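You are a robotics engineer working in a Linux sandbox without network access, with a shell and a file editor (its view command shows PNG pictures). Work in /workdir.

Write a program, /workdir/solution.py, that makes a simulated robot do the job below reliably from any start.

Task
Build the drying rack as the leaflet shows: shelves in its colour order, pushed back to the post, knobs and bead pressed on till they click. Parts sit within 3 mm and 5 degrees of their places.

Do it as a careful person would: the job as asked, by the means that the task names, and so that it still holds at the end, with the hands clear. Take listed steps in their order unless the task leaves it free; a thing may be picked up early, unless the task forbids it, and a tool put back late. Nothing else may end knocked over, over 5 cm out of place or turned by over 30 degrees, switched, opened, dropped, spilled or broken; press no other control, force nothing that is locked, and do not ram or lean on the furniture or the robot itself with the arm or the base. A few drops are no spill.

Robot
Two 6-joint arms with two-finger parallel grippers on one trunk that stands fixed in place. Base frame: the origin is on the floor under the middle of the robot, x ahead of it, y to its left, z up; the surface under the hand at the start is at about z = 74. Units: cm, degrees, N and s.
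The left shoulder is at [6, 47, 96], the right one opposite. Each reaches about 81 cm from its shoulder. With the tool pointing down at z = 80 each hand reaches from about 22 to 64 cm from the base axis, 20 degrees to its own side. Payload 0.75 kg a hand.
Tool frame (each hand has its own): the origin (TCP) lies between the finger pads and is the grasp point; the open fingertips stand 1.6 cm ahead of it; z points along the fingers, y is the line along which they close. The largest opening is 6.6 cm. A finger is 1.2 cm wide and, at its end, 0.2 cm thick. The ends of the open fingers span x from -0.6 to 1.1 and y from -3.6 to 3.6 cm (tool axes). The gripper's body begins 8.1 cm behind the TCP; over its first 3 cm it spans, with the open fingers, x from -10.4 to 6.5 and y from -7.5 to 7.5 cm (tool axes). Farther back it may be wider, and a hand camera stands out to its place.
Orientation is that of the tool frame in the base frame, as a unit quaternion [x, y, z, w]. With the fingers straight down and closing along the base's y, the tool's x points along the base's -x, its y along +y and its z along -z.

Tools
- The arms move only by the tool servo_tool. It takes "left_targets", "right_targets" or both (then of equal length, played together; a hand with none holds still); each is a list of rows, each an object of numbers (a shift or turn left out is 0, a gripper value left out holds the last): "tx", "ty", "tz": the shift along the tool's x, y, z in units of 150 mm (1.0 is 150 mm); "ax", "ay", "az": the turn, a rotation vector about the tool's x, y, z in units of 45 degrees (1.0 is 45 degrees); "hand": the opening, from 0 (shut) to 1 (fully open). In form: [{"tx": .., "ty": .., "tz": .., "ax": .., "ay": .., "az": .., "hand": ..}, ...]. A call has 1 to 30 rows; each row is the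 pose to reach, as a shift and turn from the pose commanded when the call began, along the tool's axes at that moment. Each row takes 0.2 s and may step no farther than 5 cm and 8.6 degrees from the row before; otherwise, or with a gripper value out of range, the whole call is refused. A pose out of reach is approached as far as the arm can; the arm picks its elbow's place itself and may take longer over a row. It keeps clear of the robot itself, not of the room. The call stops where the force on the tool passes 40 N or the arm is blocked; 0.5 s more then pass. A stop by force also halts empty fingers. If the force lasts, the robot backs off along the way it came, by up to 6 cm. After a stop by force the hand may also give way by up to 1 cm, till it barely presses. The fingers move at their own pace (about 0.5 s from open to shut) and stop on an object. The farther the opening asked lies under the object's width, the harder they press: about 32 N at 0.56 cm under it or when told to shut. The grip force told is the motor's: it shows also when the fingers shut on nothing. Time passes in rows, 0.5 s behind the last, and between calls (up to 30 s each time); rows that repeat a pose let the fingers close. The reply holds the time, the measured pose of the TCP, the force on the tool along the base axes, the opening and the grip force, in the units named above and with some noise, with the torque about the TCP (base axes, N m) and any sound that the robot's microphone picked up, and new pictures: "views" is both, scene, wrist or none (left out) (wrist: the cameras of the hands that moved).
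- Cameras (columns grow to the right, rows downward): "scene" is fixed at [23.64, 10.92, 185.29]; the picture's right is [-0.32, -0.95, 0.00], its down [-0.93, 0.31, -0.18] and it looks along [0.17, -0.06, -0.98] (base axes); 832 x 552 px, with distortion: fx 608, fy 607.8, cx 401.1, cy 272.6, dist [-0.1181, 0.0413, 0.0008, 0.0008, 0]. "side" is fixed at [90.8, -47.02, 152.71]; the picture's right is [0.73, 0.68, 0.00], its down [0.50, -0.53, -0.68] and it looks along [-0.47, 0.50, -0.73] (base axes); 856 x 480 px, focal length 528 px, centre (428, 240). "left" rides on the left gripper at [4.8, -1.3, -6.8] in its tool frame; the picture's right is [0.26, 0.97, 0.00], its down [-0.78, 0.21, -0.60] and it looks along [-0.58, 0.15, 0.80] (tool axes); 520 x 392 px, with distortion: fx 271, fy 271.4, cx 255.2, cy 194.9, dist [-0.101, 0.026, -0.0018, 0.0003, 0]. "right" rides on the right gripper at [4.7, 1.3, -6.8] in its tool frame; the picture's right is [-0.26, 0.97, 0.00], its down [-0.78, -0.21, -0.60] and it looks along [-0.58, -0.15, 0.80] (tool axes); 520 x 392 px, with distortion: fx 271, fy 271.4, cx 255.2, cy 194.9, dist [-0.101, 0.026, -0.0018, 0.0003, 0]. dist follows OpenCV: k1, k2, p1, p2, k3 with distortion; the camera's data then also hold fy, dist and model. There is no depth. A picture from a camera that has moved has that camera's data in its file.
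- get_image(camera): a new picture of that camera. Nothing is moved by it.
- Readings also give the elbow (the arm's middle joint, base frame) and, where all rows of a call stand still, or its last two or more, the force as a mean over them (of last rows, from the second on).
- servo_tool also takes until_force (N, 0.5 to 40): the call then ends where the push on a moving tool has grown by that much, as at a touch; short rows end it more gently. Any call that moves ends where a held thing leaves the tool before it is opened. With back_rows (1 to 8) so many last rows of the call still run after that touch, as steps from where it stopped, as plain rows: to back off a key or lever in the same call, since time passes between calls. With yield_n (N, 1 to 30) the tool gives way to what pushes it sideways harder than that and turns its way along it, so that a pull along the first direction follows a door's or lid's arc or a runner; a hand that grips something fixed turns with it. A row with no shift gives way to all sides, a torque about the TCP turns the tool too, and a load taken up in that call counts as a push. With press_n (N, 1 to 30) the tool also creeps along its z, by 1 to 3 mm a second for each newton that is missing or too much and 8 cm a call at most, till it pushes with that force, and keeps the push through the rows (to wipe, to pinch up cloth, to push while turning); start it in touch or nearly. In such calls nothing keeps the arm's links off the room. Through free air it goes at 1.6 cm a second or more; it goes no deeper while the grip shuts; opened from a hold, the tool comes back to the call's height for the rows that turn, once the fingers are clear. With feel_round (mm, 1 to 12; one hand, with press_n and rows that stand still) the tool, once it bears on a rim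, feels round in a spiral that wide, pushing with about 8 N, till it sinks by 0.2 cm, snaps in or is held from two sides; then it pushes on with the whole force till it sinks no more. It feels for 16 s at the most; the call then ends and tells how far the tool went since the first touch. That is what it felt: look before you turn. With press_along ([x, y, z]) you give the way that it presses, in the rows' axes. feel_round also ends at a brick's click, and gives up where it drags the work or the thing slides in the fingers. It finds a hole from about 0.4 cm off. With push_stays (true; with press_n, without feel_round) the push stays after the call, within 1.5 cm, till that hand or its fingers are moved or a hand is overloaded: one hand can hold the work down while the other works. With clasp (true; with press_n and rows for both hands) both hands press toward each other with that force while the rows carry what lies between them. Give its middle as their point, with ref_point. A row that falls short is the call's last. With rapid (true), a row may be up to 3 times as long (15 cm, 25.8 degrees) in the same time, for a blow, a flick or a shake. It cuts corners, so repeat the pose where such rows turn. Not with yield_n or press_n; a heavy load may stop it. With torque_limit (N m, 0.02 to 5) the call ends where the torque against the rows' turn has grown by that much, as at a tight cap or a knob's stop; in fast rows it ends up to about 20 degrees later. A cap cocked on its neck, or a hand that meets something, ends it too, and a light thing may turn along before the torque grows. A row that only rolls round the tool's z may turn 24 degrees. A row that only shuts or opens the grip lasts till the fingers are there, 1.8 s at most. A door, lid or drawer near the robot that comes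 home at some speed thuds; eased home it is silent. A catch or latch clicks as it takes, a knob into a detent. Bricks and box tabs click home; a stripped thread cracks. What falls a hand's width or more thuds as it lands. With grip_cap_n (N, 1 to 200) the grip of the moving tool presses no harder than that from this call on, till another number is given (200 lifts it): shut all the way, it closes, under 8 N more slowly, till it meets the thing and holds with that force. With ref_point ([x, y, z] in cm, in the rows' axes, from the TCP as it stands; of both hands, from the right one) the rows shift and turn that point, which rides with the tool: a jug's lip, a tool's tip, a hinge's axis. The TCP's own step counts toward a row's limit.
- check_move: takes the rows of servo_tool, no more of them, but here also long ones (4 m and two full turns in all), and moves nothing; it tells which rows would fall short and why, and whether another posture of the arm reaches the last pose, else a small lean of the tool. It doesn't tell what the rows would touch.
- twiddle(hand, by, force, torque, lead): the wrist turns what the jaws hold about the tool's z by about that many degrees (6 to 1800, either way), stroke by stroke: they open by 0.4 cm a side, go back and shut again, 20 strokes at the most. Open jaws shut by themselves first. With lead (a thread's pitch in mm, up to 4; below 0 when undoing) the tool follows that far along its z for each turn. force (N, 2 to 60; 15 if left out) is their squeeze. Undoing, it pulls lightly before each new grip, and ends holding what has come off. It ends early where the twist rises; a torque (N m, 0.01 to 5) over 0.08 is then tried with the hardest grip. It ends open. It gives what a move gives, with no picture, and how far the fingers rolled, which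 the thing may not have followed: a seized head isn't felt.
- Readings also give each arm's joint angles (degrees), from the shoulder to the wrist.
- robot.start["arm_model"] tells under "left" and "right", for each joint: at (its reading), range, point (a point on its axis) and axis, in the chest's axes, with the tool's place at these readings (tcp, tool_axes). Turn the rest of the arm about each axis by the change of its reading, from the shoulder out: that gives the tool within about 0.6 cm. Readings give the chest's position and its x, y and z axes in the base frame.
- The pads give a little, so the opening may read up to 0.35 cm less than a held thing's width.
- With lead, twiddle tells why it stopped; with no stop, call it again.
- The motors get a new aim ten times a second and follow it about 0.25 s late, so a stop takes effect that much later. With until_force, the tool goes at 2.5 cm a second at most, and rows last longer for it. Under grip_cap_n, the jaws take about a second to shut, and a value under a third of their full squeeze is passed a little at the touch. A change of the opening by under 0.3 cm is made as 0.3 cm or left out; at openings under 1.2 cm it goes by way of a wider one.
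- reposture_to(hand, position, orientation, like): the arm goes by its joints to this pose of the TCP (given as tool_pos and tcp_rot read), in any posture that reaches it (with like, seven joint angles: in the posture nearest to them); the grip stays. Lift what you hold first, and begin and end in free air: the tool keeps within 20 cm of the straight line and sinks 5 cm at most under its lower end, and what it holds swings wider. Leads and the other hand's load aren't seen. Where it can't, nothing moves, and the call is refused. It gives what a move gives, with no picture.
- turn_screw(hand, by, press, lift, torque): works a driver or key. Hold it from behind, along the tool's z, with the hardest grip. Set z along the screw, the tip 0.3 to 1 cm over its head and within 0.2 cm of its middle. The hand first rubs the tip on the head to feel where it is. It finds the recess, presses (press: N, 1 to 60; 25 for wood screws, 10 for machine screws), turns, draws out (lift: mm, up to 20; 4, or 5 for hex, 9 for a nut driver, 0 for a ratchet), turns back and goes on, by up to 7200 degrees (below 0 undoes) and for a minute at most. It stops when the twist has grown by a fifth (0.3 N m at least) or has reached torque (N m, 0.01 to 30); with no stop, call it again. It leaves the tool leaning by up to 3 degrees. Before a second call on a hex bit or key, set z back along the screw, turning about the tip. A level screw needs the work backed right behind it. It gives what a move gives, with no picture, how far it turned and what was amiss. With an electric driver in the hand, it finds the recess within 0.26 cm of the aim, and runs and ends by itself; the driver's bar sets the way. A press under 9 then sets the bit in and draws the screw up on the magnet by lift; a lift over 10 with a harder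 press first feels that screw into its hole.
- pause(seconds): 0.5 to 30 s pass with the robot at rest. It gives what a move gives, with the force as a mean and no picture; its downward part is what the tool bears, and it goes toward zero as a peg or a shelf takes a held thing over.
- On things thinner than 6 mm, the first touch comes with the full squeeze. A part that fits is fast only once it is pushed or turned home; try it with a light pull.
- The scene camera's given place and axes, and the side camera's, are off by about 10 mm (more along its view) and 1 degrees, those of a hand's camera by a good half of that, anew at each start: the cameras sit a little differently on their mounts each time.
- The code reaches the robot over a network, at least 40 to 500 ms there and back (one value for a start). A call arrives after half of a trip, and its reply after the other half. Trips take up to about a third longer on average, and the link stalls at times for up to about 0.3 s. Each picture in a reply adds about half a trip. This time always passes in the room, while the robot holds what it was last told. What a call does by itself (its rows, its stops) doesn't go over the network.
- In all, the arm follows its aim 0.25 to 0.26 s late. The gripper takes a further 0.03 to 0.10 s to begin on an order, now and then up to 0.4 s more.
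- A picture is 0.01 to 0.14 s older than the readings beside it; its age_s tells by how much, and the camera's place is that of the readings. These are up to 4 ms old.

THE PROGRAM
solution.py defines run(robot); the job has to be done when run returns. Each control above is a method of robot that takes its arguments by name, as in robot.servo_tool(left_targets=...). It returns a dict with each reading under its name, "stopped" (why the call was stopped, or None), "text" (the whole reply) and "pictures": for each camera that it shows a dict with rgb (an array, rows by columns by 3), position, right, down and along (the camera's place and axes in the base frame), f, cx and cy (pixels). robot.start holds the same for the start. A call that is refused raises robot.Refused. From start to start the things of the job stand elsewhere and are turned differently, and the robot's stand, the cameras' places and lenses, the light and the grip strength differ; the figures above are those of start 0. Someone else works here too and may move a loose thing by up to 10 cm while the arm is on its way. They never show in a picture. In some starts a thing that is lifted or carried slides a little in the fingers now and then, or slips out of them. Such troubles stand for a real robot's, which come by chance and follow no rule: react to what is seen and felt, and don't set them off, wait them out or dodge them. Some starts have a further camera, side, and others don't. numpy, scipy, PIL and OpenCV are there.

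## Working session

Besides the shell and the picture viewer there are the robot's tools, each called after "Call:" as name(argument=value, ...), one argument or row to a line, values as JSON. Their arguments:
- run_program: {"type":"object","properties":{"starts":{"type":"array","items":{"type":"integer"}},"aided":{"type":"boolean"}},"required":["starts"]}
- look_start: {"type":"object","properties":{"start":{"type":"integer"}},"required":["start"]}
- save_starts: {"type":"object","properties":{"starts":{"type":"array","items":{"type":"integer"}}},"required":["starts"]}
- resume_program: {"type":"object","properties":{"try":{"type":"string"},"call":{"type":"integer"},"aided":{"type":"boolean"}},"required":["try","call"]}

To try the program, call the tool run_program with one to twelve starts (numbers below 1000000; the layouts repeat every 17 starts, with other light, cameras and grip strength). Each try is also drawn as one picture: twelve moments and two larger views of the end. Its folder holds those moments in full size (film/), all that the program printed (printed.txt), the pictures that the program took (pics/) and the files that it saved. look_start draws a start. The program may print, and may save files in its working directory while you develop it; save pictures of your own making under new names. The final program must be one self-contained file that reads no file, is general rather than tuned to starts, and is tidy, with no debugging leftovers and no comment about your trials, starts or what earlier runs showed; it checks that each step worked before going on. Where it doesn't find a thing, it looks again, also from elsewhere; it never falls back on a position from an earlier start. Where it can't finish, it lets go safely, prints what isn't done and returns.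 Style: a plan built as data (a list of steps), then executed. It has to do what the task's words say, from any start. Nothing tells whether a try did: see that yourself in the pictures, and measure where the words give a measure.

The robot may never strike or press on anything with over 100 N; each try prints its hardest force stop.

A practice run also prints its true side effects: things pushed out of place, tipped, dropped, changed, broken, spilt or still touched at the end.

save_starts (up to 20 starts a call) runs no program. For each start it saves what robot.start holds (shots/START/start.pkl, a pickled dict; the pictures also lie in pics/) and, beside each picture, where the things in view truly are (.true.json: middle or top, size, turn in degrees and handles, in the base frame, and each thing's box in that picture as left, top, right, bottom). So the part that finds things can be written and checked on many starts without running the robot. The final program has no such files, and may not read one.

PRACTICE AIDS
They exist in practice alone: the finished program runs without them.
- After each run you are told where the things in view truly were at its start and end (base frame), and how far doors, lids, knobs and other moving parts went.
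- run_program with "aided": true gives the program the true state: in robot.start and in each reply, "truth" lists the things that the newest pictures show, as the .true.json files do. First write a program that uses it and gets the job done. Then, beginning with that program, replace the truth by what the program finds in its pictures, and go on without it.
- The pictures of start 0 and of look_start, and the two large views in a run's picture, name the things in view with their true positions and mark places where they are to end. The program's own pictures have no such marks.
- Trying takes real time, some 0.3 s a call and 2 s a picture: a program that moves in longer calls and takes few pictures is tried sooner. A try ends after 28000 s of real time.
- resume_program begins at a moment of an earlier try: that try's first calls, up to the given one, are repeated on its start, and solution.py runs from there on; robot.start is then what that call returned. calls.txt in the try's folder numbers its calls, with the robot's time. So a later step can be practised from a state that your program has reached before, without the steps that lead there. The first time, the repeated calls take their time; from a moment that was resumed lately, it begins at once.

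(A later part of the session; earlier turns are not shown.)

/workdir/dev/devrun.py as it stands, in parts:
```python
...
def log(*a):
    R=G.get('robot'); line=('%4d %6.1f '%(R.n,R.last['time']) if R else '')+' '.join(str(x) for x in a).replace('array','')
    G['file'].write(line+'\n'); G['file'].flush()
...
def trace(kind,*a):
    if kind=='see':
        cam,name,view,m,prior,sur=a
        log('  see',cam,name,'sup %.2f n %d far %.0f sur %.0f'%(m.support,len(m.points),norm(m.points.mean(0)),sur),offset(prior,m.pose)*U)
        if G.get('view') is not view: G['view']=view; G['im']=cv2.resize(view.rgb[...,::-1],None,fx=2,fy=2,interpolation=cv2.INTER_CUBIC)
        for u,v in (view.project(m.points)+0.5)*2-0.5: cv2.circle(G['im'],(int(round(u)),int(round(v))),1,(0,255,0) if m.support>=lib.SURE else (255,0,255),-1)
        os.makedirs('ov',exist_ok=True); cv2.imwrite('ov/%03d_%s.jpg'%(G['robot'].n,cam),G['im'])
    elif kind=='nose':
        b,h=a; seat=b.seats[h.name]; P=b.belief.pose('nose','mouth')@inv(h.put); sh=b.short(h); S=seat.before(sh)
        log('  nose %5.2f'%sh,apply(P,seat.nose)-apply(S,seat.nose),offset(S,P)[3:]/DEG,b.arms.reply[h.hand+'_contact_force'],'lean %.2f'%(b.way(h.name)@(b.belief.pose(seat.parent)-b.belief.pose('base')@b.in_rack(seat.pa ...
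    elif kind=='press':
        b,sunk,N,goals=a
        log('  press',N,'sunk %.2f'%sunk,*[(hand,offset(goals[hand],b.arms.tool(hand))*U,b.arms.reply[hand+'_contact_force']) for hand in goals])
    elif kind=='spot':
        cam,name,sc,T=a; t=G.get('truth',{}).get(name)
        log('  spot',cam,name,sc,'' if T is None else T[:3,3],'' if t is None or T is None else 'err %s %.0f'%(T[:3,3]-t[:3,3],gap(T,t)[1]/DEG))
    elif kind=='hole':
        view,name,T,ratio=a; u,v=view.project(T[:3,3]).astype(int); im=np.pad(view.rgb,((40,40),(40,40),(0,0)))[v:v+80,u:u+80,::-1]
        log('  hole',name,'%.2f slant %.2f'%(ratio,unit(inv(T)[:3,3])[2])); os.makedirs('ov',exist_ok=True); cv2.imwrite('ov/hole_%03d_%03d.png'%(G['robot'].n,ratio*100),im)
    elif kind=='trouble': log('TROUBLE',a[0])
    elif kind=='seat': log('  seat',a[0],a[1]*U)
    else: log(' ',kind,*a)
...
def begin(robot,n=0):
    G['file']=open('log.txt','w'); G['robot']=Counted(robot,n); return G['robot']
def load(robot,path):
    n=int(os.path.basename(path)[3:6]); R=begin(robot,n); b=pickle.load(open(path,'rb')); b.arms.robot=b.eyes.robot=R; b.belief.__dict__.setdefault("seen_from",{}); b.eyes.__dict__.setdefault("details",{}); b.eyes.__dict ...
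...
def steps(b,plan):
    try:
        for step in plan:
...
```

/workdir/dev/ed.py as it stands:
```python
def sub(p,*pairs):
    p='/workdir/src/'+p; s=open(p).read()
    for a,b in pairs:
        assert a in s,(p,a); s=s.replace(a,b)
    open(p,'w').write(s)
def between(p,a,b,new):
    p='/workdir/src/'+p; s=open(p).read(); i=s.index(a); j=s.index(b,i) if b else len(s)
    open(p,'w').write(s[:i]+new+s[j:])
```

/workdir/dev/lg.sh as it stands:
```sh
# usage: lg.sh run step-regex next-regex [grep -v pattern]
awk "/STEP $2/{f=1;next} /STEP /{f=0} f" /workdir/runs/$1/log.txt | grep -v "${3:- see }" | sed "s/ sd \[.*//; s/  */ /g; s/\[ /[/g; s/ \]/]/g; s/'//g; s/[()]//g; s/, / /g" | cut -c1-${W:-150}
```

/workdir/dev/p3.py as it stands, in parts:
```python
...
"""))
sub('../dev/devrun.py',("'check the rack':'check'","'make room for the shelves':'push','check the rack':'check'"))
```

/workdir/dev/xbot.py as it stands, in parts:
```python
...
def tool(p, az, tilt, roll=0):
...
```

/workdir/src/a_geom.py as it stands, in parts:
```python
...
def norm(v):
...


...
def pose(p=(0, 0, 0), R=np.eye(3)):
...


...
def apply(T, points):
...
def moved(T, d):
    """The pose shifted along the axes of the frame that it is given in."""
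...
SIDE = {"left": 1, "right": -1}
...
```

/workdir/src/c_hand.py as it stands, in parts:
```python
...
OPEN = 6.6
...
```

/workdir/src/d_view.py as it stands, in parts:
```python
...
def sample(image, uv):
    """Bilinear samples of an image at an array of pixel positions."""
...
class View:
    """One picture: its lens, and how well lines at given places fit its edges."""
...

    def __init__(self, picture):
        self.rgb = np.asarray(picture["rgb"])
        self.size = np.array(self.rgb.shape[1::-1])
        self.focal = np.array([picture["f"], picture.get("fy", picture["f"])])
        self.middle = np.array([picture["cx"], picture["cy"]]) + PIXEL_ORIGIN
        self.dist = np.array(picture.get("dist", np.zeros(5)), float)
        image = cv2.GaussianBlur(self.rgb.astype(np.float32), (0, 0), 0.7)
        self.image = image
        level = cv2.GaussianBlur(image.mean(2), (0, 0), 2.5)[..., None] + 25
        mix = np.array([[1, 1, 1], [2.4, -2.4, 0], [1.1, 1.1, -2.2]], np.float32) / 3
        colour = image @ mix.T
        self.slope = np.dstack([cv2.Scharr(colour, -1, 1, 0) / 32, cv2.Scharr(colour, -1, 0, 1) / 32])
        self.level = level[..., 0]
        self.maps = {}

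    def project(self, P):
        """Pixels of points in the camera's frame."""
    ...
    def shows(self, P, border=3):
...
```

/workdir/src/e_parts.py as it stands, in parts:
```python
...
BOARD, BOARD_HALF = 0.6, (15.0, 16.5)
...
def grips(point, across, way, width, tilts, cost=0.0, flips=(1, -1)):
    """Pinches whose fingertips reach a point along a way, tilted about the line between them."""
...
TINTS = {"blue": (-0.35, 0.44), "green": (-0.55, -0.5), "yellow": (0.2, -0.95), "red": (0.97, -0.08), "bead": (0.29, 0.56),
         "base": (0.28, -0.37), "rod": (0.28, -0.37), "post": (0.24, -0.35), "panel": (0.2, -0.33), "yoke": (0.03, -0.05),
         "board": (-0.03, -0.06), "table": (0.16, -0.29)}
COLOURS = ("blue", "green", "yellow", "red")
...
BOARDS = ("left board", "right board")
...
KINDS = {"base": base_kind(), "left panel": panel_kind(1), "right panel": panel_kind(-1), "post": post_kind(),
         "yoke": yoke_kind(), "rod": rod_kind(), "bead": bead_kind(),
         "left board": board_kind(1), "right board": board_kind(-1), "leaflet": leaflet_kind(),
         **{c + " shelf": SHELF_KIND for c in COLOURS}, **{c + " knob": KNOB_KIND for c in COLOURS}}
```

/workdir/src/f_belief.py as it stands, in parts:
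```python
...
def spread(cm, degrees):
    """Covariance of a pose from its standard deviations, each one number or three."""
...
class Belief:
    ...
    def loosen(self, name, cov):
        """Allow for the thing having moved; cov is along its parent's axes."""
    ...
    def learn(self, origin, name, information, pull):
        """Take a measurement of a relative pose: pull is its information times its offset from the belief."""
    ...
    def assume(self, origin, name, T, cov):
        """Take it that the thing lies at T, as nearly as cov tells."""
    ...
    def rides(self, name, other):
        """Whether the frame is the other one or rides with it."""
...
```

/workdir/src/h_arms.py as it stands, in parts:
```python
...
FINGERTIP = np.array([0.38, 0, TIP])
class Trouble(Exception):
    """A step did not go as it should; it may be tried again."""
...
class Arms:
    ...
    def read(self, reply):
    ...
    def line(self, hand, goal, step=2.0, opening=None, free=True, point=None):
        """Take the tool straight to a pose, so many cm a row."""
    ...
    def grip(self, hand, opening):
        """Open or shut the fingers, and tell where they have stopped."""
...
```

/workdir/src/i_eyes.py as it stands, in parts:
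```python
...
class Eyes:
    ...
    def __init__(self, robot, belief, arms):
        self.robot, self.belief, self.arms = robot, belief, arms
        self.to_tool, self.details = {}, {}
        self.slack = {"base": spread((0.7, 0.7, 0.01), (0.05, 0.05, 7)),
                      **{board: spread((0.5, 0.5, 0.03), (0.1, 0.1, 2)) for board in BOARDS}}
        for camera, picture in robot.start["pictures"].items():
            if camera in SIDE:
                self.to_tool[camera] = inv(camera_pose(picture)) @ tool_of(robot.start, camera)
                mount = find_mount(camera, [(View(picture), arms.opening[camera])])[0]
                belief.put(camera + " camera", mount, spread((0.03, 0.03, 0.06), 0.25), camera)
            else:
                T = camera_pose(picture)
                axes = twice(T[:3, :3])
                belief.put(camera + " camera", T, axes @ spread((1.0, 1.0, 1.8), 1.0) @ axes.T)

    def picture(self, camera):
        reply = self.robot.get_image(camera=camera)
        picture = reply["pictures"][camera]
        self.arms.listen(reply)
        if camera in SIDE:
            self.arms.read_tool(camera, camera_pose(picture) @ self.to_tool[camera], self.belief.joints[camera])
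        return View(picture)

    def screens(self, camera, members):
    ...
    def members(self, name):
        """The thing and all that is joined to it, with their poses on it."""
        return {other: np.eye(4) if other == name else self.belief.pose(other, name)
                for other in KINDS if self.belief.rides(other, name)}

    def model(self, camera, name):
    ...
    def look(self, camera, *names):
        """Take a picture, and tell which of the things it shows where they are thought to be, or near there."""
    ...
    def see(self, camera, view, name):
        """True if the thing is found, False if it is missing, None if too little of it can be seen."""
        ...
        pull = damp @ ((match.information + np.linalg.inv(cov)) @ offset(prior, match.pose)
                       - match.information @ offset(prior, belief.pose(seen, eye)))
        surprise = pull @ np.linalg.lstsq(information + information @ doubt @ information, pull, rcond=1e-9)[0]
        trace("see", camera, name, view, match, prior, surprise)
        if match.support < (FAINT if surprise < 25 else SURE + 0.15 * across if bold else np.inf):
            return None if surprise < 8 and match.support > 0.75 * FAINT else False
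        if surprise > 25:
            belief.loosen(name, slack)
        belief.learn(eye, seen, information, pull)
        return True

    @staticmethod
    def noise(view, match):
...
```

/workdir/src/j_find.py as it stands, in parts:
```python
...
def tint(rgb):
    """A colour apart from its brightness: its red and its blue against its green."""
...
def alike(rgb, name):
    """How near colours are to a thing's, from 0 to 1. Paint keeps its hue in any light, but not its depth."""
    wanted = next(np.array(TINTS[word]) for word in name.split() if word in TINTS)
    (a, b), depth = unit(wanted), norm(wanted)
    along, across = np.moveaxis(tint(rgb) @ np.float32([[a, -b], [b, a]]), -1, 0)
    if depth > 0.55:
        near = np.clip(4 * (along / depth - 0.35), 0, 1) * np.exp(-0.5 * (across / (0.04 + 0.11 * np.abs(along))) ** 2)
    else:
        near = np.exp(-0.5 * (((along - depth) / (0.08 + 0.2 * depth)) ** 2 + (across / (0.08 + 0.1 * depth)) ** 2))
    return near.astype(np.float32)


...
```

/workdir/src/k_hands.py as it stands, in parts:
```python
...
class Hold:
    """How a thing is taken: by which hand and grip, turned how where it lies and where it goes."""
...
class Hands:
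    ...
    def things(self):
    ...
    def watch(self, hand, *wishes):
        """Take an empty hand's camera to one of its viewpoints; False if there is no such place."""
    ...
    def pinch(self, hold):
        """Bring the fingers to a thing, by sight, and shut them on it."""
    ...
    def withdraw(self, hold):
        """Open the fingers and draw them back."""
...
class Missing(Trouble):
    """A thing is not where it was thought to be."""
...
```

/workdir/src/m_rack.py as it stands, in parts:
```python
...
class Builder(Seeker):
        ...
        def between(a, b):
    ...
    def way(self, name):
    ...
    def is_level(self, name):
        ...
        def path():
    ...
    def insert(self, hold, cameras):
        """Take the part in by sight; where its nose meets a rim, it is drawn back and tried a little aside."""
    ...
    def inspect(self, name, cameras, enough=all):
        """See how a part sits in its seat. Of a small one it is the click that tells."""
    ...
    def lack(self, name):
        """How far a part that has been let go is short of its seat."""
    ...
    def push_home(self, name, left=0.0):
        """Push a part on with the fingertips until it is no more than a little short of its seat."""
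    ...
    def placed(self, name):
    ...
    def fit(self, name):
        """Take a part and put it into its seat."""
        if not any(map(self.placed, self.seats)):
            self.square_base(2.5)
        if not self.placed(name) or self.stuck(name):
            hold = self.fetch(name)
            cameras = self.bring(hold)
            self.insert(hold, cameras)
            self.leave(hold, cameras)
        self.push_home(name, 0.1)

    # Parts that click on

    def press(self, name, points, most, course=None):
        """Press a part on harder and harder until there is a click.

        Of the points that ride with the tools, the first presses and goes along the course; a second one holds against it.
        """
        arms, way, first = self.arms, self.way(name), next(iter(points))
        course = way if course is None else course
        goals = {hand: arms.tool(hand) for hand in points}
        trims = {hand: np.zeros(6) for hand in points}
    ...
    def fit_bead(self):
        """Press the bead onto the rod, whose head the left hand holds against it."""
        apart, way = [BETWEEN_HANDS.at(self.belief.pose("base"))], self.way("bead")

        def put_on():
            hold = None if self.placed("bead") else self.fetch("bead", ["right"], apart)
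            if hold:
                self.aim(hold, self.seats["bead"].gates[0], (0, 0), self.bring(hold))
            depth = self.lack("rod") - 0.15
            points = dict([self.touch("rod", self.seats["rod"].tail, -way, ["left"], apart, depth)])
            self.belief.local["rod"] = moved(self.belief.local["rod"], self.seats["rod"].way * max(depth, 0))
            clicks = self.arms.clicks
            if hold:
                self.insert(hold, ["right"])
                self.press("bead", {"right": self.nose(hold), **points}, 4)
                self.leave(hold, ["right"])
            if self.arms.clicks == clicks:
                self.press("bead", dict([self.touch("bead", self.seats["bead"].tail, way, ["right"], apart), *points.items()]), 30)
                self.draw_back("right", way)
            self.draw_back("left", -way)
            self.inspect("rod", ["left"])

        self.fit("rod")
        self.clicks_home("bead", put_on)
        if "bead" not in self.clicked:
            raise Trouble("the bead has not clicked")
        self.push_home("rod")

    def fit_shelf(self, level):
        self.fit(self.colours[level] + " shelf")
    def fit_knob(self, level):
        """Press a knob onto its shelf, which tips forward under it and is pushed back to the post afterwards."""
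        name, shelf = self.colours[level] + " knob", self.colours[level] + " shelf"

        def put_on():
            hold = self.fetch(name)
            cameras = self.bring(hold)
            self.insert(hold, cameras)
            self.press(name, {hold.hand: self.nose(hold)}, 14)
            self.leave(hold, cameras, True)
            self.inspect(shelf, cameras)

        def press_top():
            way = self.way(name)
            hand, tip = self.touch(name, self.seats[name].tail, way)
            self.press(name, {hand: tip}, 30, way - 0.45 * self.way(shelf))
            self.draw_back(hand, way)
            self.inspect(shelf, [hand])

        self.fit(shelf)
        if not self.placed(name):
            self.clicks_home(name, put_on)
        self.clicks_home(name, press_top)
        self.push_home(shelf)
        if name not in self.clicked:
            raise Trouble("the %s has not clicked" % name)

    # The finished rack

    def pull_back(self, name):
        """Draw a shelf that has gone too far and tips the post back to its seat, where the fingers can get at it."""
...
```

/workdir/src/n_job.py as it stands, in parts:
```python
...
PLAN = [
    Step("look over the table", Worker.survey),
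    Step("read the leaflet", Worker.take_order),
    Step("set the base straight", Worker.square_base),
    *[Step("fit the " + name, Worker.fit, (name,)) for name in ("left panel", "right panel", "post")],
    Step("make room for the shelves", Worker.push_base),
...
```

```bash
cd /workdir; grep -n "members\|\.rgb" src/*.py; sed -n 150,220p src/b_shape.py; ls runs/040_start67/pics | tail -4; cat runs/040_start67/pics/$(ls runs/040_start67/pics | tail -2 | head -1); head -c 600 runs/040_start67/calls.txt; python - <<'E'
import pickle
C=pickle.load(open('/workdir/runs/040_start67/calls.pkl','rb')); print(len(C), sum(c[1]=='get_image' for c in C)); print([c for c in C if c[1]=='get_image'][-1])
import glob; print(len(glob.glob('/workdir/runs/040_start67/pics/*.png')))
E
```

```text
src/b_shape.py:138:    def __init__(self, members, middle=(0, 0, 0), reach=np.inf):
src/b_shape.py:139:        self.members, self.middle, self.reach = members, middle, reach
src/b_shape.py:142:        found = [(T, *shape.outline(apply(inv(T), eye))) for shape, T in self.members]
src/b_shape.py:149:                       for shape, T in self.members], axis=0)
src/d_view.py:24:        self.rgb = np.asarray(picture["rgb"])
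src/d_view.py:25:        self.size = np.array(self.rgb.shape[1::-1])
src/d_view.py:29:        image = cv2.GaussianBlur(self.rgb.astype(np.float32), (0, 0), 0.7)
src/i_eyes.py:34:    def screens(self, camera, members):
src/i_eyes.py:44:                        if other in belief.local and other not in (*members, *BOARDS)]
src/i_eyes.py:46:    def members(self, name):
src/i_eyes.py:53:        members, *within = self.details.get(name) or [self.members(name)]
src/i_eyes.py:54:        return Group([(KINDS[other].shape, T) for other, T in members.items()], *within), self.screens(camera, members)
src/i_eyes.py:56:    def mind(self, detail, name, members, middle, reach, cm):
src/i_eyes.py:58:        self.details[detail] = members, middle, reach
src/j_find.py:34:    return View({"rgb": sample(view.rgb, view.project(P)) * view.shows(P)[..., None], "f": 1, "cx": 0, "cy": 0})
src/j_find.py:65:    maps = np.concatenate([plan.edge_map(2) / len(points), [alike(plan.image, name) * plan.rgb.any(2) / len(inner)]])
src/j_find.py:129:    seen, tints = plan.rgb.any(2), tint(plan.image)
src/m_rack.py:315:        rack = {other: back @ self.in_rack(other) for other in self.eyes.members("base")}


class Boxes:
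    """A set of boxes, each with its own axes and a margin to be kept around it."""

    def __init__(self, centres, axes, halves, margins):
        self.centres, self.axes, self.halves, self.margins = centres, axes, halves, margins

    @staticmethod
    def of(*spans, margin=0.0):
        """Boxes along the axes, each given as x0, x1, y0, y1, z0, z1."""
        spans = np.array(spans, float).reshape(-1, 3, 2)
        return Boxes(spans.mean(2), np.tile(np.eye(3), (len(spans), 1, 1)),
                     np.abs(spans[..., 1] - spans[..., 0]) / 2, np.full(len(spans), margin))

    @staticmethod
    def join(sets):
        sets = [Boxes.of()] + list(sets)
        return Boxes(*[np.concatenate([getattr(s, key) for s in sets])
                       for key in ("centres", "axes", "halves", "margins")])

    def __getitem__(self, index):
        return Boxes(self.centres[index], self.axes[index], self.halves[index], self.margins[index])

    def at(self, poses):
        """The boxes at one pose, or at each of several poses."""
        poses = np.reshape(poses, (-1, 4, 4))
        centres = self.centres @ poses[:, :3, :3].transpose(0, 2, 1) + poses[:, None, :3, 3]
        axes = poses[:, None, :3, :3] @ self.axes
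        return Boxes(centres.reshape(-1, 3), axes.reshape(-1, 3, 3),
                     np.tile(self.halves, (len(poses), 1)), np.tile(self.margins, len(poses)))

    def columns(self, margin):
        """Upright boxes that cover these and all that is under them, with a margin."""
        level = np.abs(self.axes[:, 2]).argmin(1)
        first = self.axes[np.arange(len(level)), :, level]
        axes = about(2, np.arctan2(first[:, 1], first[:, 0]))
        halves = np.einsum("nij,nj->ni", np.abs(axes.transpose(0, 2, 1) @ self.axes), self.halves)
        return Boxes(self.centres - EZ * 15, axes, halves + EZ * 15, self.margins + margin)

    def room(self, others, enough=3.0):
        """For each box, how far it is clear of the others beyond the margins, up to enough."""
        result = np.full(len(self.centres), enough)
        if not len(others.centres) or not len(result):
            return result
        local = (self.centres[None] - others.centres[:, None]) @ others.axes
        far = np.linalg.norm(np.maximum(np.abs(local) - others.halves[:, None], 0), axis=2)
        reach = np.linalg.norm(self.halves, axis=1) + self.margins + enough
        j, i = np.nonzero(far < reach + others.margins[:, None])
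        a, b, t = others.halves[j], self.halves[i], local[j, i]
        R = others.axes[j].transpose(0, 2, 1) @ self.axes[i]
        size = np.abs(R)
        faces = np.maximum((np.abs(t) - a - np.einsum("nij,nj->ni", size, b)).max(1, initial=-99),
                           (np.abs(np.einsum("ni,nij->nj", t, R)) - b
                            - np.einsum("ni,nij->nj", a, size)).max(1, initial=-99))
        p, q = [1, 2, 0], [2, 0, 1]
        edges = (np.abs(t[:, q, None] * R[:, p] - t[:, p, None] * R[:, q])
                 - a[:, p, None] * size[:, q] - a[:, q, None] * size[:, p]
                 - b[:, None, p] * size[:, :, q] - b[:, None, q] * size[:, :, p])
        sine = np.sqrt(np.maximum(1 - R * R, 1e-9))
        edges = np.where(sine > 0.02, edges / sine, -99).max((1, 2), initial=-99)
        np.minimum.at(result, i, np.maximum(faces, edges) - self.margins[i] - others.margins[j])
        return result

    def hides(self, eye, points, margin=0.0):
        """Which of the points lie behind a box as seen from the eye."""
        start = (eye - self.centres)[:, None] @ self.axes
        way = (points - eye) @ self.axes
        way = np.where(np.abs(way) < 1e-9, 1e-9, way)
        ends = np.array([(side * (self.halves[:, None] + margin) - start) / way for side in (-1, 1)])
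        return (np.maximum(ends.min(0).max(2), 0) < np.minimum(ends.max(0).min(2), 1)).any(0)
892_right.json
892_right.png
900_right.json
900_right.png
{"position": [22.32, 1.58, 94.46], "right": [0.4768, 0.8572, 0.1941], "down": [0.294, -0.3637, 0.8839], "along": [0.8284, -0.3644, -0.4256], "f": 271.0, "cx": 255.2, "cy": 194.9, "fy": 271.4, "dist": [-0.101, 0.026, -0.0018, 0.0003, 0], "model": "radial", "age_s": 0.028}1 3.0 s servo_tool
2 5.8 s servo_tool
3 5.8 s get_image
4 13.4 s servo_tool
5 13.5 s get_image
6 16.8 s servo_tool
7 20.5 s servo_tool
8 20.6 s get_image
9 23.9 s servo_tool
10 23.9 s get_image
11 57.0 s servo_tool
12 57.1 s get_image
13 58.0 s servo_tool
14 58.8 s servo_tool
15 61.1 s servo_tool
16 64.3 s servo_tool
17 64.4 s get_image
18 66.4 s servo_tool
19 67.8 s servo_tool
20 67.8 s get_image
21 72.3 s servo_tool
22 72.4 s get_image
23 75.1 s servo_tool
24 75.2 s get_image
25 76.2 s servo_tool
26 77.4 s servo_tool
27 78.8 s servo_tool
28 79.7 s servo_tool
29 84.7 s servo_tool
30 85.7 s se849 360
(847, 'get_image', {'camera': 'right'}, {'stopped': None, 'taken': ''})
364
```

```bash
cd /workdir/dev; cat > p5.py <<'E'
from ed import *
sub('i_eyes.py',
("        self.to_tool, self.details = {}, {}\n","        self.to_tool, self.details, self.joined, self.gains = {}, {}, {}, {}\n"),
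("        return View(picture)\n",'''        return View(picture, self.gains.get(camera, 1.0))

    def balance(self, camera, view, board):
        """Learn a camera's colour cast from a grey board."""
        P = apply(self.belief.pose(board, camera + " camera"), [(x, y, BOARD) for x in range(-13, 14) for y in range(-14, 15)])
        rgb = sample(view.image, view.project(P)[None])[0][view.shows(P)]
        casts = tint(rgb) - TINTS["board"]
        casts = casts[(np.linalg.norm(casts, axis=1) < 0.3) & (rgb[:, 1] > 50)]
        if len(casts) > 60:
            self.gains[camera] = view.gains * np.exp(-1.15 * np.insert(np.median(casts, 0), 1, 0))
'''),
('''        """The thing and all that is joined to it, with their poses on it."""
        return {other: np.eye(4) if other == name else self.belief.pose(other, name)
                for other in KINDS if self.belief.rides(other, name)}
''','''        """The thing and the parts that are fast on it, with their poses on it."""
        return {name: np.eye(4), **self.joined.get(name, {})}
'''),
("        belief.learn(eye, seen, information, pull)\n","        belief.learn(eye, seen, information, pull)\n        if name in BOARDS:\n            self.balance(camera, view, name)\n"))
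sub('d_view.py',('''    def __init__(self, picture):
        self.rgb = np.asarray(picture["rgb"])
''','''    def __init__(self, picture, gains=1.0):
        self.rgb, self.gains = np.float32(np.asarray(picture["rgb"]) * gains), gains
'''),("self.rgb.astype(np.float32)","self.rgb"))
sub('j_find.py',('''        near = np.clip(4 * (along / depth - 0.35), 0, 1) * np.exp(-0.5 * (across / (0.04 + 0.11 * np.abs(along))) ** 2)
''','''        width = (0.04 + 0.11 * np.abs(along)) * (1.0 if "yellow" in name else 1.4)
        near = np.clip(4 * (along / depth - 0.35), 0, 1) * np.exp(-0.5 * (across / width) ** 2)
'''))
sub('../dev/devrun.py',("cv2.resize(view.rgb[...,::-1],None","cv2.resize(np.uint8(view.rgb.clip(0,255))[...,::-1],None"),("im=np.pad(view.rgb,","im=np.pad(np.uint8(view.rgb.clip(0,255)),"))
sub('m_rack.py',('for other in self.eyes.members("base")}','for other in self.things() if self.belief.rides(other, "base")}'),
('''        self.push_home(name, 0.1)

''','''        self.push_home(name, 0.1)
        if not self.is_level(name):
            self.join(name)

    def join(self, name):
        """A part that cannot shift in its seat is seen as one with its parent from now on."""
        seat = self.seats[name]
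        self.eyes.joined.setdefault(seat.parent, {})[name] = seat.pose
        self.belief.loosen(name, spread(0.1, 0.5))
        self.belief.assume(seat.parent, name, seat.pose, spread(0.02, 0.1))

'''),
('''        self.push_home("rod")

''','''        self.join("bead")
        self.push_home("rod")
        self.join("yoke")

'''),
('''            raise Trouble("the %s has not clicked" % name)

''','''            raise Trouble("the %s has not clicked" % name)
        self.join(name)

'''))
E
python p5.py
cat > rp.py <<'E'
"""Open-loop replay of a recorded run."""
from devrun import *
import devrun
class Replay:
    class Refused(Exception): pass
    def __init__(s,run,n):
        s.d='/workdir/runs/'+run; s.C={c[0]:c for c in pickle.load(open(s.d+'/calls.pkl','rb'))}; s.n=n
        pics=sorted((f for f in glob.glob(s.d+'/pics/*.png') if not os.path.basename(f).startswith('000')),key=lambda f:int(os.path.basename(f).split('_')[0]))
        s.pics=dict(zip([k for k,c in s.C.items() if c[1]=='get_image'],pics))
        s.start=[c[3] for k,c in s.C.items() if k<=n and 'time' in c[3]][-1]
    def pic(s,n):
        p=json.load(open(s.pics[n][:-3]+'json')); p['rgb']=cv2.imread(s.pics[n])[...,::-1].copy(); return p
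    def step(s,kind,**kw):
        s.n+=1; c=s.C[s.n]; assert c[1]==kind and (kind!='get_image' or kw==c[2]),('diverged',s.n,kind,c[1])
        return dict(c[3],pictures={kw['camera']:s.pic(s.n)} if kind=='get_image' else {})
    def get_image(s,**kw): return s.step('get_image',**kw)
    def servo_tool(s,**kw): return s.step('servo_tool',**kw)
def at(run,step,out='/tmp/rp'):
    f=glob.glob(f'/workdir/runs/{run}/ck_*_{step.replace(" ","_")}.pkl')[0]; n=int(os.path.basename(f).split('_')[1])
    os.makedirs(out,exist_ok=True); os.chdir(out); P=Replay(run,n); R=begin(P,n); b=pickle.load(open(f,'rb')); b.arms.robot=b.eyes.robot=R; b.arms.reply=P.start
    if not hasattr(b.eyes,'joined'):
        b.eyes.joined={}; b.eyes.gains={}
        for name in b.seats:
            if b.placed(name) and (name=='bead' or not b.is_level(name)): b.join(name)
    return b,P,R
def skip(b,P,R,n):
    """Feed the readings up to call n."""
    while P.n<n:
        P.n+=1; R.n+=1
        if 'time' in P.C[P.n][3]: b.arms.read(P.C[P.n][3])
def view(b,P,R,n):
    skip(b,P,R,n-1); P.n=R.n=n-1; cam=P.C[n][2]['camera']; return cam,b.eyes.picture(cam)
E
cat > t67.py <<'E'
from rp import *
for run in sys.argv[1:]:
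    b,P,R=at(run,'check','/tmp/rp/'+run); ns=[n for n in P.pics if n>P.n][:4]
    names=['rod']+[c+' shelf' for c in COLOURS]
    b.belief.loosen('base',spread((.3,.3,.01),(.03,.03,1)))
    for n in ns[:2]:
        cam,v=view(b,P,R,n); b.eyes.see(cam,v,'base')
    for name in names: b.belief.loosen(name, spread(0.03 + 0.3 * np.abs(b.seats[name].way), 0.5))
    for n in ns[2:]:
        cam,v=view(b,P,R,n)
        for name in ['base','yoke']+names: b.eyes.see(cam,v,name)
        print(run,cam,np.array([-b.lack(n) for n in names]))
    os.system("cut -c15-100 log.txt | grep -v yoke")
E
python t67.py 040_start67 040_start74 040_start80
```

```text
see left base sup 0.65 n 324 far 25 sur 12 [ 0.3   0.65  0.52  0.34 -0.11 -0.08]
see right base sup 0.58 n 320 far 25 sur 3 [0.05 0.12 0.1  0.05 0.11 0.21]
see left base sup 0.63 n 333 far 25 sur 0 [-0.01 -0.01 -0.04  0.15  0.06 -0.09]
see left rod sup 0.67 n 104 far 24 sur 2 [ 0.25 -0.04 -0.21 -0.62  0.   -0.6 ]
see left blue shelf sup 0.42 n 166 far 29 sur 2 [ 0.06 -0.03 -0.01 -0.37 -0.25  0.12]
see left green shelf sup 0.47 n 178 far 27 sur 2 [ 0.12  0.05  0.11 -0.62  0.05  0.09]
see left yellow shelf sup 0.37 n 229 far 25 sur 6 [ 0.1  -0.17 -0.    0.4   0.96 -0.16
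see left red shelf sup 0.67 n 404 far 26 sur 8 [-0.34 -0.61 -0.48  0.07  0.55  0.06]
see right base sup 0.58 n 322 far 25 sur 0 [ 0.01 -0.    0.01  0.07 -0.    0.1 ]
see right rod sup 0.85 n 97 far 23 sur 1 [-0.03 -0.    0.1   0.22 -0.89 -0.12]
see right blue shelf sup 0.51 n 154 far 29 sur 2 [-0.05 -0.03  0.01 -0.06  0.06 -0.37]
see right green shelf sup 0.44 n 183 far 27 sur 1 [-0.04 -0.04  0.01  0.25 -0.26  0.05
see right yellow shelf sup 0.60 n 202 far 25 sur 6 [-0.05 -0.19 -0.04  0.11  0.09  0.6
see right red shelf sup 0.63 n 355 far 26 sur 2 [ 0.07  0.   -0.01 -0.07 -0.31  0.21]
see left base sup 0.70 n 303 far 25 sur 5 [ 0.48 -0.08  0.22  0.04 -0.03 -0.24]
see right base sup 0.62 n 342 far 26 sur 3 [-0.23  0.08  0.08 -0.19 -0.06 -0.11]
see left base sup 0.67 n 327 far 26 sur 0 [-0.03  0.02 -0.05  0.03 -0.11 -0.07]
see left rod sup 0.84 n 94 far 25 sur 2 [ 0.01 -0.25 -0.25 -0.39  0.49 -0.46]
see left blue shelf sup 0.43 n 196 far 29 sur 1 [-0.05 -0.02 -0.01  0.12  0.68 -0.05]
see left green shelf sup 0.45 n 190 far 27 sur 2 [-0.01 -0.07  0.02  0.65  0.55 -0.14]
see left yellow shelf sup 0.40 n 277 far 26 sur 1 [-0.08 -0.03 -0.03  0.48  0.49 -0.19
see left red shelf sup 0.67 n 442 far 26 sur 4 [-0.47  0.12 -0.27  0.22  0.32  0.34]
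see right base sup 0.64 n 341 far 26 sur 0 [-0.03  0.    0.02  0.   -0.07 -0.01]
see right rod sup 0.76 n 77 far 25 sur 2 [ 0.01  0.03  0.19  0.72 -0.45  0.01]
see right blue shelf sup 0.53 n 191 far 30 sur 1 [-0.04 -0.    0.07 -0.26  0.02  0.24]
see right green shelf sup 0.55 n 202 far 28 sur 1 [ 0.   -0.08  0.01  0.66  0.06  0.2 
see right yellow shelf sup 0.62 n 262 far 26 sur 2 [ 0.01 -0.06  0.01  0.41 -0.29  0.2
see right red shelf sup 0.69 n 458 far 27 sur 1 [ 0.03 -0.01 -0.02  0.29 -0.37  0.21]
see left base sup 0.64 n 334 far 24 sur 1 [-0.07  0.05  0.08  0.19 -0.27  0.25]
see right base sup 0.66 n 329 far 25 sur 1 [-0.02  0.1   0.02 -0.08 -0.11  0.04]
see left base sup 0.63 n 340 far 24 sur 0 [ 0.01  0.   -0.02  0.06  0.07  0.06]
see left rod sup 0.71 n 103 far 23 sur 2 [ 0.12 -0.09 -0.15 -0.34  0.37 -0.25]
see left blue shelf sup 0.55 n 169 far 28 sur 7 [-0.13 -0.15 -0.13  0.56  1.09 -1.06]
see left green shelf sup 0.55 n 181 far 27 sur 2 [ 0.05 -0.07 -0.02  0.31 -0.12 -0.13]
see left yellow shelf sup 0.53 n 220 far 25 sur 2 [ 0.2   0.06  0.12  0.3   0.04 -0.68
see left red shelf sup 0.69 n 328 far 25 sur 2 [ 0.05 -0.09  0.01  0.41  0.29 -0.59]
see right base sup 0.67 n 329 far 25 sur 0 [-0.01  0.01 -0.01 -0.   -0.06  0.04]
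see right rod sup 0.85 n 92 far 24 sur 2 [-0.02  0.03  0.19  0.75 -0.47  0.03]
see right blue shelf sup 0.46 n 185 far 29 sur 1 [-0.01  0.03  0.04  0.14  0.04 -0.02]
see right green shelf sup 0.50 n 189 far 27 sur 2 [ 0.02 -0.01 -0.02  0.74 -0.07 -0.02
see right yellow shelf sup 0.58 n 222 far 25 sur 1 [-0.01 -0.06 -0.03  0.37  0.1  -0.0
see right red shelf sup 0.65 n 441 far 26 sur 1 [-0.   -0.02 -0.    0.14 -0.21  0.28]
040_start67 left [-0.29 -0.14  0.07 -0.04 -0.66]
040_start67 right [-0.33 -0.12  0.07 -0.11 -0.71]
040_start74 left [-0.34 -0.01  0.17 -0.26 -0.24]
040_start74 right [-0.41  0.01  0.19 -0.26 -0.26]
040_start80 left [-0.18 -0.12  0.32  0.22  0.08]
040_start80 right [-0.26 -0.12  0.31  0.24  0.08]
```

```bash
cd /workdir; ls runs/040_start80/film; python -c "
import cv2; im=cv2.imread('runs/040_start80/film.png'); print(im.shape)"
```

```text
00_0s.png
01_60s.png
02_94s.png
03_153s.png
04_215s.png
05_304s.png
06_423s.png
07_582s.png
08_761s.png
09_940s.png
10_1102s.png
11_1237s.png
(1000, 1280, 3)
```

View /workdir/runs/040_start80/film.png

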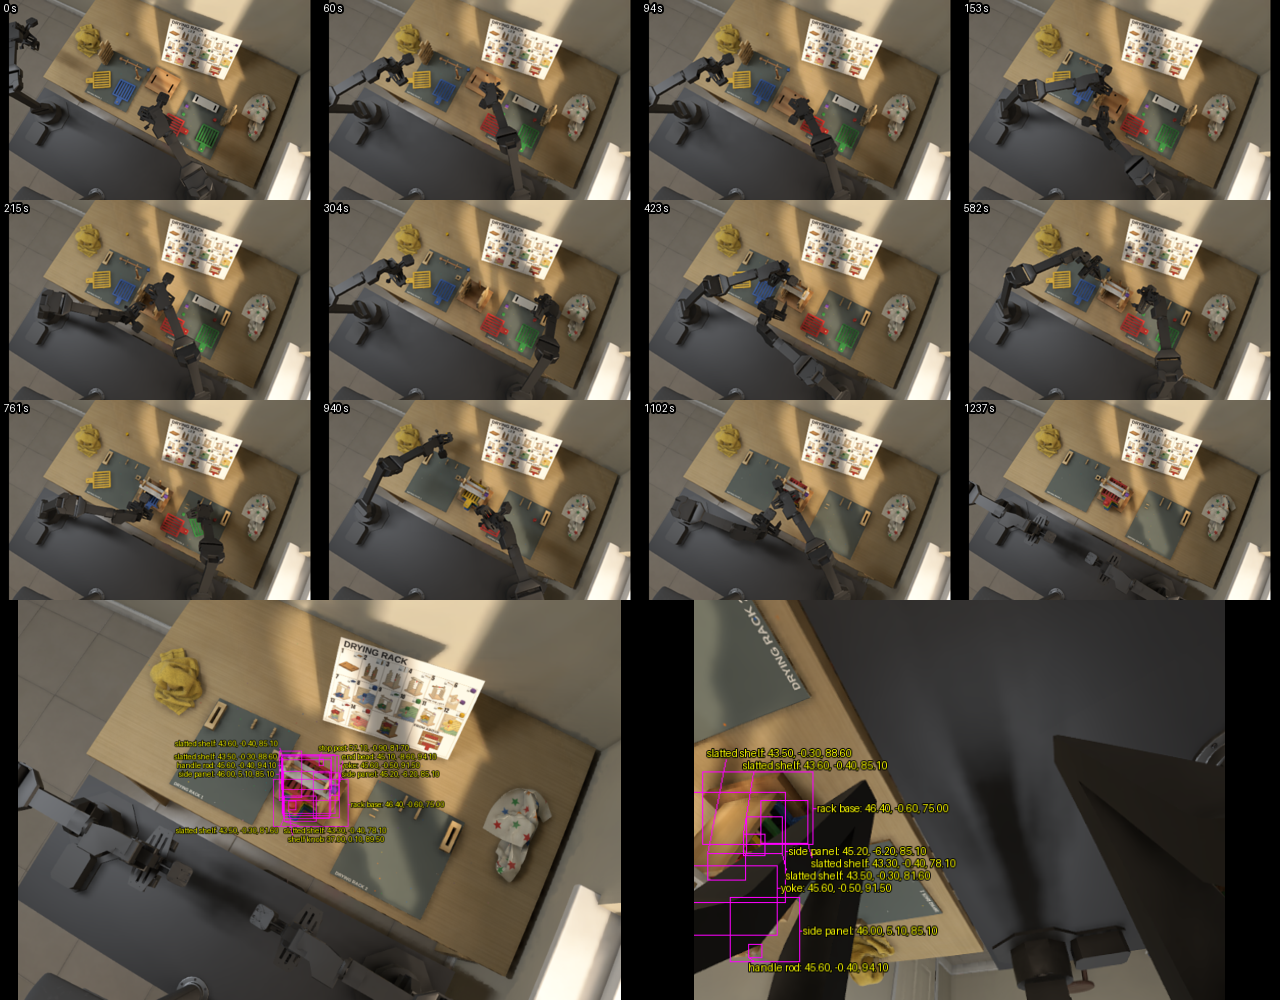

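```bash
cd /workdir/dev; cat > p6.py <<'E'
from ed import *
between('m_rack.py','    def pull_back(',None,'''    def pull_back(self, name):
        """Draw a shelf that has gone too far and tips the post back to its seat, where the fingers can get at it."""
        options = self.options(name, [self.belief.pose(name)])
        if options:
            hand, number = min(options, key=lambda key: options[key][0])
            hold, back = Hold(name, hand, KINDS[name].grips[number], np.eye(4), np.eye(4)), self.lack(name) + 0.05
            self.pinch(hold)
            self.arms.line(hand, moved(self.arms.tool(hand), self.way(name) * back), 0.1, free=False, point=FINGERTIP)
            self.belief.local[name] = moved(self.belief.local[name], self.seats[name].way * back)
            self.withdraw(hold)
            self.arms.grip(hand, OPEN)

    def measure(self, names):
        """See from both sides of the rack how some parts sit."""
        base, cameras = self.belief.pose("base"), []
        self.belief.loosen("base", spread((0.3, 0.3, 0.01), (0.03, 0.03, 1)))
        for hand, side in SIDE.items():
            sights = [(-side * x, y, z) for x, y, z in ((1.7, -11, 2), (1.7, -11, 12), (7.5, -1, 18), (5, -6, 6))]
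            if self.watch(hand, apply(base, sights), 22, base[:3, :3] @ (side, 0.7, -0.5)) and self.eyes.look(hand, "base"):
                cameras.append(hand)
        if not cameras:
            raise Missing("base")
        for name in names:
            self.inspect(name, cameras, any)

    def check(self):
        """Look the rack over, and set right what has shifted."""
        sliding = [colour + " shelf" for colour in self.colours] + ["rod"]
        for within in (0.16, 0.17, 0.19, 0.22, 0.25):
            self.measure(sliding)
            deep = [name for name in sliding[:-1] if self.lack(name) < -0.04 - within]
            short = [name for name in sliding if self.lack(name) > within]
            if not deep and not short:
                return
            for name in deep:
                self.pull_back(name)
            for name in short:
                self.push_home(name)
        raise Trouble("parts do not stay in their places")
''')
E
python p6.py
cat > t68.py <<'E'
from rp import *
b,P,R=at(sys.argv[1],sys.argv[2])
i=[short(s) for s in PLAN].index(sys.argv[2]); devrun.save=lambda *a:None; devrun.finish=lambda:None
steps(b,PLAN[i:i+int(sys.argv[3])])
E
python t68.py 040_start67 "red knob" 1; grep -E "base|shelf|div" /tmp/rp/log.txt | tail -22 | cut -c1-110 | sed 's/  */ /g'
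```

```text
crashed press knob 4 on AssertionError(('diverged', 787, 'get_image', 'get_image'))
 745 1000.9 see right red shelf sup 0.75 n 486 far 12 sur 6 [-0.13 0.05 0.13 0.19 0.34 -0.01]
 746 1000.9 see left base sup 0.57 n 296 far 29 sur 3 [-0.05 0.03 -0.13 0.39 0.05 -0.04]
 746 1000.9 see left red shelf sup 0.62 n 285 far 26 sur 1 [ 0.04 -0.03 0.01 0.5 0.21 -0.2 ]
 748 1004.3 see right red shelf sup 0.73 n 513 far 11 sur 2 [-0.01 -0.04 0.09 -0.54 0.09 -0.17]
 749 1004.3 see left red shelf sup 0.63 n 245 far 25 sur 0 [ 0.02 -0.03 0.02 0.12 0.01 -0.02]
 751 1007.7 see right red shelf sup 0.76 n 467 far 11 sur 0 [ 0. -0.02 0.04 0.21 0.1 -0.05]
 752 1007.7 see left red shelf sup 0.62 n 250 far 25 sur 0 [ 0.02 -0.02 0.02 0.26 0.07 -0.01]
 755 1014.2 see right red shelf sup 0.75 n 464 far 10 sur 6 [ 0.03 0.11 0.16 -0.38 0.09 -0.17]
 756 1014.2 see left red shelf sup 0.55 n 176 far 25 sur 2 [-0.03 -0.02 -0.02 -0.01 -0.38 0. ]
 767 1029.3 see right red shelf sup 0.77 n 349 far 13 sur 11 [ 0.1 -0.12 -0.14 1.09 0.07 -0.26]
 768 1029.3 see left red shelf sup 0.58 n 282 far 26 sur 2 [-0.05 -0.03 0.03 0.5 -0.06 0.03]
 769 1029.3 see right base sup 0.83 n 138 far 16 sur 3 [ 0.01 -0.05 -0.18 0.56 0.5 -0.01]
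 769 1029.3 see right red shelf sup 0.79 n 356 far 13 sur 4 [ 0.02 0.03 -0.03 0.79 -0.3 -0.08]
 770 1029.3 see left base sup 0.56 n 295 far 29 sur 4 [ 0.02 -0.02 -0.02 0.39 0.27 0.1 ]
 770 1029.3 see left red shelf sup 0.58 n 285 far 26 sur 1 [-0. -0.03 0.03 0.47 -0.07 -0.13]
 770 1029.3 seat red shelf [0.01 0.04 0.03 0.02 0.14 0.28]
 785 1052.1 see right base sup 0.59 n 209 far 17 sur 5 [-0.05 0.02 -0.09 0.13 -0.34 0.2 ]
 785 1052.1 see right red shelf sup 0.81 n 574 far 14 sur 6 [-0.22 0.61 0.4 0.15 0.29 -0.07]
 785 1052.1 seat red shelf [-0. -0.72 0.03 0.13 -0.03 0.45]
 self.push_home(shelf)
 s.n+=1; c=s.C[s.n]; assert c[1]==kind and (kind!='get_image' or kw==c[2]),('diverged',s.n,kind,c[1])
AssertionError: ('diverged', 787, 'get_image', 'get_image')
```

```bash
cd /workdir; W=110 bash dev/lg.sh 040_start80 "rod" | cut -d' ' -f2,4-
```

```text
208 note choice rod left cost 0.3 grip 3 stops 2
214 miss take [0.01 -0.01 0.19]
215 note grip rod 2.04 for 2.11 force 28.6
225 nose 17.33 [0. 0.15 -0.18] [0.23 0.32 0.24] [1.2 0.0 3.7] lean -0.01
225 note peck rod 14.7 [0. 0.08] mouth [0.05 -0.05 0.02]
228 nose 15.24 [-0. -0.26 0.16] [2.05 -0.13 -1.3] [-6.9 2.8 -0.8] lean -0.02
231 nose 15.38 [0. -0.14 -0.21] [0.98 0.45 0.13] [-2.1 1.9 0.5] lean -0.01
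234 nose 15.26 [-0. 0.31 0.18] [1.68 0.17 0.44] [-2.0 1.4 -0.3] lean -0.01
235 nose 14.16 [0. 0.05 -0.21] [-0.07 0.15 0.05] [-8.0 4.0 -1.0] lean -0.01
237 nose 14.66 [0. 0.05 -0.24] [-0.1 0.27 -0.03] [-8.0 4.0 -1.0] lean 0.48
238 note wiggled
240 nose 13.96 [-0. -0.2 -0.04] [-0.62 0.05 -0.11] [-3.1 0.8 -0.7] lean 0.06
241 nose 13.07 [-0. -0.11 -0.] [0.74 0.08 -0.12] [-5.8 3.5 -0.2] lean 0.06
243 nose 13.64 [-0. -0.07 0.01] [0.78 -0.22 -0.01] [-5.8 3.5 -0.2] lean 0.68
244 nose 13.18 [0. -0.01 -0.04] [2.13 0.34 -0.42] [1.6 1.9 2.2] lean 0.68
246 nose 13.53 [0. -0.05 -0.07] [2.15 0.28 -0.49] [1.6 1.9 2.2] lean 1.02
247 note wiggled
249 nose 13.52 [0. -0.03 -0.06] [1.79 0.63 -0.3] [0.8 1.9 1.8] lean 0.96
250 nose 13.11 [0. 0.09 -0.26] [-0.09 0.45 -0.19] [-8.4 8.6 -1.3] lean 0.96
252 nose 13.60 [-0. -0.51 0.06] [-0.06 -2.43 -2.18] [-8.4 8.6 -1.3] lean 1.35
253 note wiggled
255 nose 12.07 [0. -0.02 -0.06] [0.29 1.84 1.67] [-4.0 1.9 -0.4] lean 0.18
256 nose 8.64 [0. -0.16 -0.28] [-0.3 -0.4 0.21] [-8.5 5.4 -1.0] lean 0.18
258 nose 9.19 [-0. -0.08 0.08] [-0.12 -1.26 -0.14] [-8.5 5.4 -1.0] lean 0.73
259 nose 8.35 [0. -0.08 -0.16] [1.52 -0.46 -0.28] [0.1 1.5 1.7] lean 0.73
261 nose 8.46 [-0. -0.12 0.13] [1.36 -1.44 -0.41] [0.1 1.5 1.7] lean 0.82
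262 nose 4.24 [0. -0.04 -0.29] [0.07 -0.03 -0.14] [-10.4 8.0 -1.9] lean 0.82
264 nose 4.25 [-0. 0.1 0.41] [0.09 -2.77 0.43] [-10.4 8.0 -1.9] lean 0.82
266 nose 4.39 [-0. -0.18 0.59] [-0.05 -3.31 -0.73] [-10.4 8.0 -1.9] lean 0.84
266 note peck rod 2.5 [0. 0.08] mouth [0.1 -0.01 -0.03]
269 nose 3.34 [-0. -0.02 0.3] [0.47 -1.53 0.08] [-10.2 9.3 -1.1] lean 0.88
270 nose 2.27 [0. -0.08 -0.32] [-0.18 0.29 -0.39] [-10.1 12.5 1.2] lean 0.88
272 nose 2.54 [-0. 0.03 0.72] [-1.45 -3.49 -0.09] [-10.1 12.5 1.2] lean 1.13
273 note wiggled
275 nose 2.48 [-0. 0.04 0.67] [0.96 -3.09 0.2] [2.0 0.1 1.7] lean 1.15
275 note peck rod 2.5 [0. 0.08] mouth [0.1 -0.03 -0.03]
278 nose 2.58 [-0. 0.36 0.13] [0.36 -0.13 1.5] [4.4 -3.7 1.8] lean 0.65
281 nose 2.78 [-0. 0.02 1.51] [0.77 -7.45 0.06] [-10.2 9.6 -1.7] lean 0.11
284 nose 3.49 [-0. -0. 1.05] [-0.42 -5.25 -0.31] [-10.4 11.0 -4.9] lean 0.42
285 nose 1.76 [-0. 0.12 0.07] [0.17 -0.25 0.28] [-9.7 9.8 -2.2] lean 0.42
287 nose 2.20 [0. 0.12 -0.03] [0.23 0.04 0.27] [-9.7 9.8 -2.2] lean 0.84
288 nose 1.88 [0. 0.1 -0.06] [0.55 -0.1 0.02] [-6.0 7.0 -0.6] lean 0.84
290 nose 1.93 [-0. 0.03 0.18] [2.55 -0.98 -0.14] [-6.0 7.0 -0.6] lean 0.87
290 TROUBLE out of the left arms reach
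302 note choice rod left cost 2.3 grip 3 stops 2
307 miss take [-0.05 -0.02 -0.1]
308 note grip rod 2.04 for 2.11 force 29.1
314 nose 16.51 [-0. 0.12 0.12] [0.48 0.36 0.2] [1.0 0.0 3.5] lean 0.03
314 note peck rod 14.7 [0. 0.08] mouth [-0.01 -0.02 0.]
317 nose 15.45 [-0. -0.07 -0.28] [1.51 0.51 0.01] [4.7 -2.6 1.7] lean 0.02
320 nose 15.28 [0. -0.16 -0.14] [1.39 0.19 -0.01] [0.3 -0.7 0.2] lean 0.02
323 nose 15.27 [-0. 0.06 0.1] [1.84 0.12 -0.12] [5.0 -2.2 2.3] lean 0.01
324 nose 14.03 [-0. 0.08 0.1] [0.17 0.01 0.1] [-8.7 4.5 -1.9] lean 0.01
326 nose 14.01 [0. -0.13 0.08] [0.09 0.05 -0.75] [-8.7 4.5 -1.9] lean 0.03
327 nose 13.05 [0. -0.06 -0.04] [0.91 0.2 -0.26] [4.1 -1.5 2.8] lean 0.03
329 nose 13.52 [0. -0.05 -0.04] [0.9 0.06 -0.19] [4.1 -1.5 2.8] lean 0.53
330 nose 13.09 [-0. 0.01 -0.08] [1.64 0.51 -0.18] [2.3 2.3 1.3] lean 0.53
332 nose 13.51 [-0. -0.02 -0.07] [1.65 0.48 -0.2] [2.3 2.3 1.3] lean 0.92
333 note wiggled
335 nose 12.51 [0. -0.2 0.11] [1.26 0.2 -0.28] [3.3 -1.7 0.8] lean 0.06
336 nose 8.55 [0. -0.05 -0.1] [0.02 -0.55 -0.01] [-9.9 5.6 -1.5] lean 0.06
338 nose 9.27 [0. -0.05 0.13] [0.05 -1.6 0.] [-9.9 5.6 -1.5] lean 0.75
339 nose 8.34 [0. -0.06 0.05] [2.26 -0.24 -0.27] [-2.2 1.8 -0.3] lean 0.75
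341 nose 8.38 [0. -0.07 0.06] [2.28 -0.37 -0.31] [-2.2 1.8 -0.3] lean 0.80
342 nose 4.28 [-0. 0.04 -0.12] [0.05 -0.17 -0.07] [-9.4 7.1 -1.4] lean 0.80
344 nose 4.31 [0. 0.04 0.17] [0.06 -1.25 -0.05] [-9.4 7.1 -1.4] lean 0.82
346 nose 4.45 [-0. 0.11 0.16] [0.03 -1.42 0.] [-9.4 7.1 -1.4] lean 0.83
346 note peck rod 2.5 [0. 0.08] mouth [0.09 -0.05 0.03]
349 nose 3.36 [0. 0.18 -0.11] [0.25 0.06 0.43] [-8.0 8.5 -1.2] lean 0.85
352 nose 2.65 [0. 0.12 -0.04] [0.72 0.34 0.16] [-1.3 1.8 1.7] lean 0.31
353 nose 2.03 [-0. 0.12 0.02] [1.84 -0.05 -0.04] [1.6 -0.2 2.1] lean 0.31
355 nose 2.54 [0. 0.12 -0.04] [1.89 0.14 0.15] [1.6 -0.2 2.1] lean 0.82
356 note wiggled
358 nose 2.03 [-0. -0.3 0.17] [0.98 -0.78 -0.64] [10.9 -9.9 1.4] lean 0.57
359 nose 0.90 [0. -0.1 -0.14] [0.11 0.45 -0.56] [-13.2 12.4 -0.2] lean 0.57
361 nose 1.47 [0. -0.04 -0.08] [0.4 0.3 -0.09] [-13.2 12.4 -0.2] lean 1.08
362 note wiggled
364 nose 0.89 [-0. -0.12 0.03] [0.06 -0.14 -0.3] [-2.1 1.9 2.8] lean 0.74
368 seat rod [-0.83 -0.04 0.02 -0.05 0.66 -0.11]
375 miss poke [0.11 -0.06 0.26]
378 seat rod [-0.17 -0.02 0. -0.04 0.61 0.28]
```

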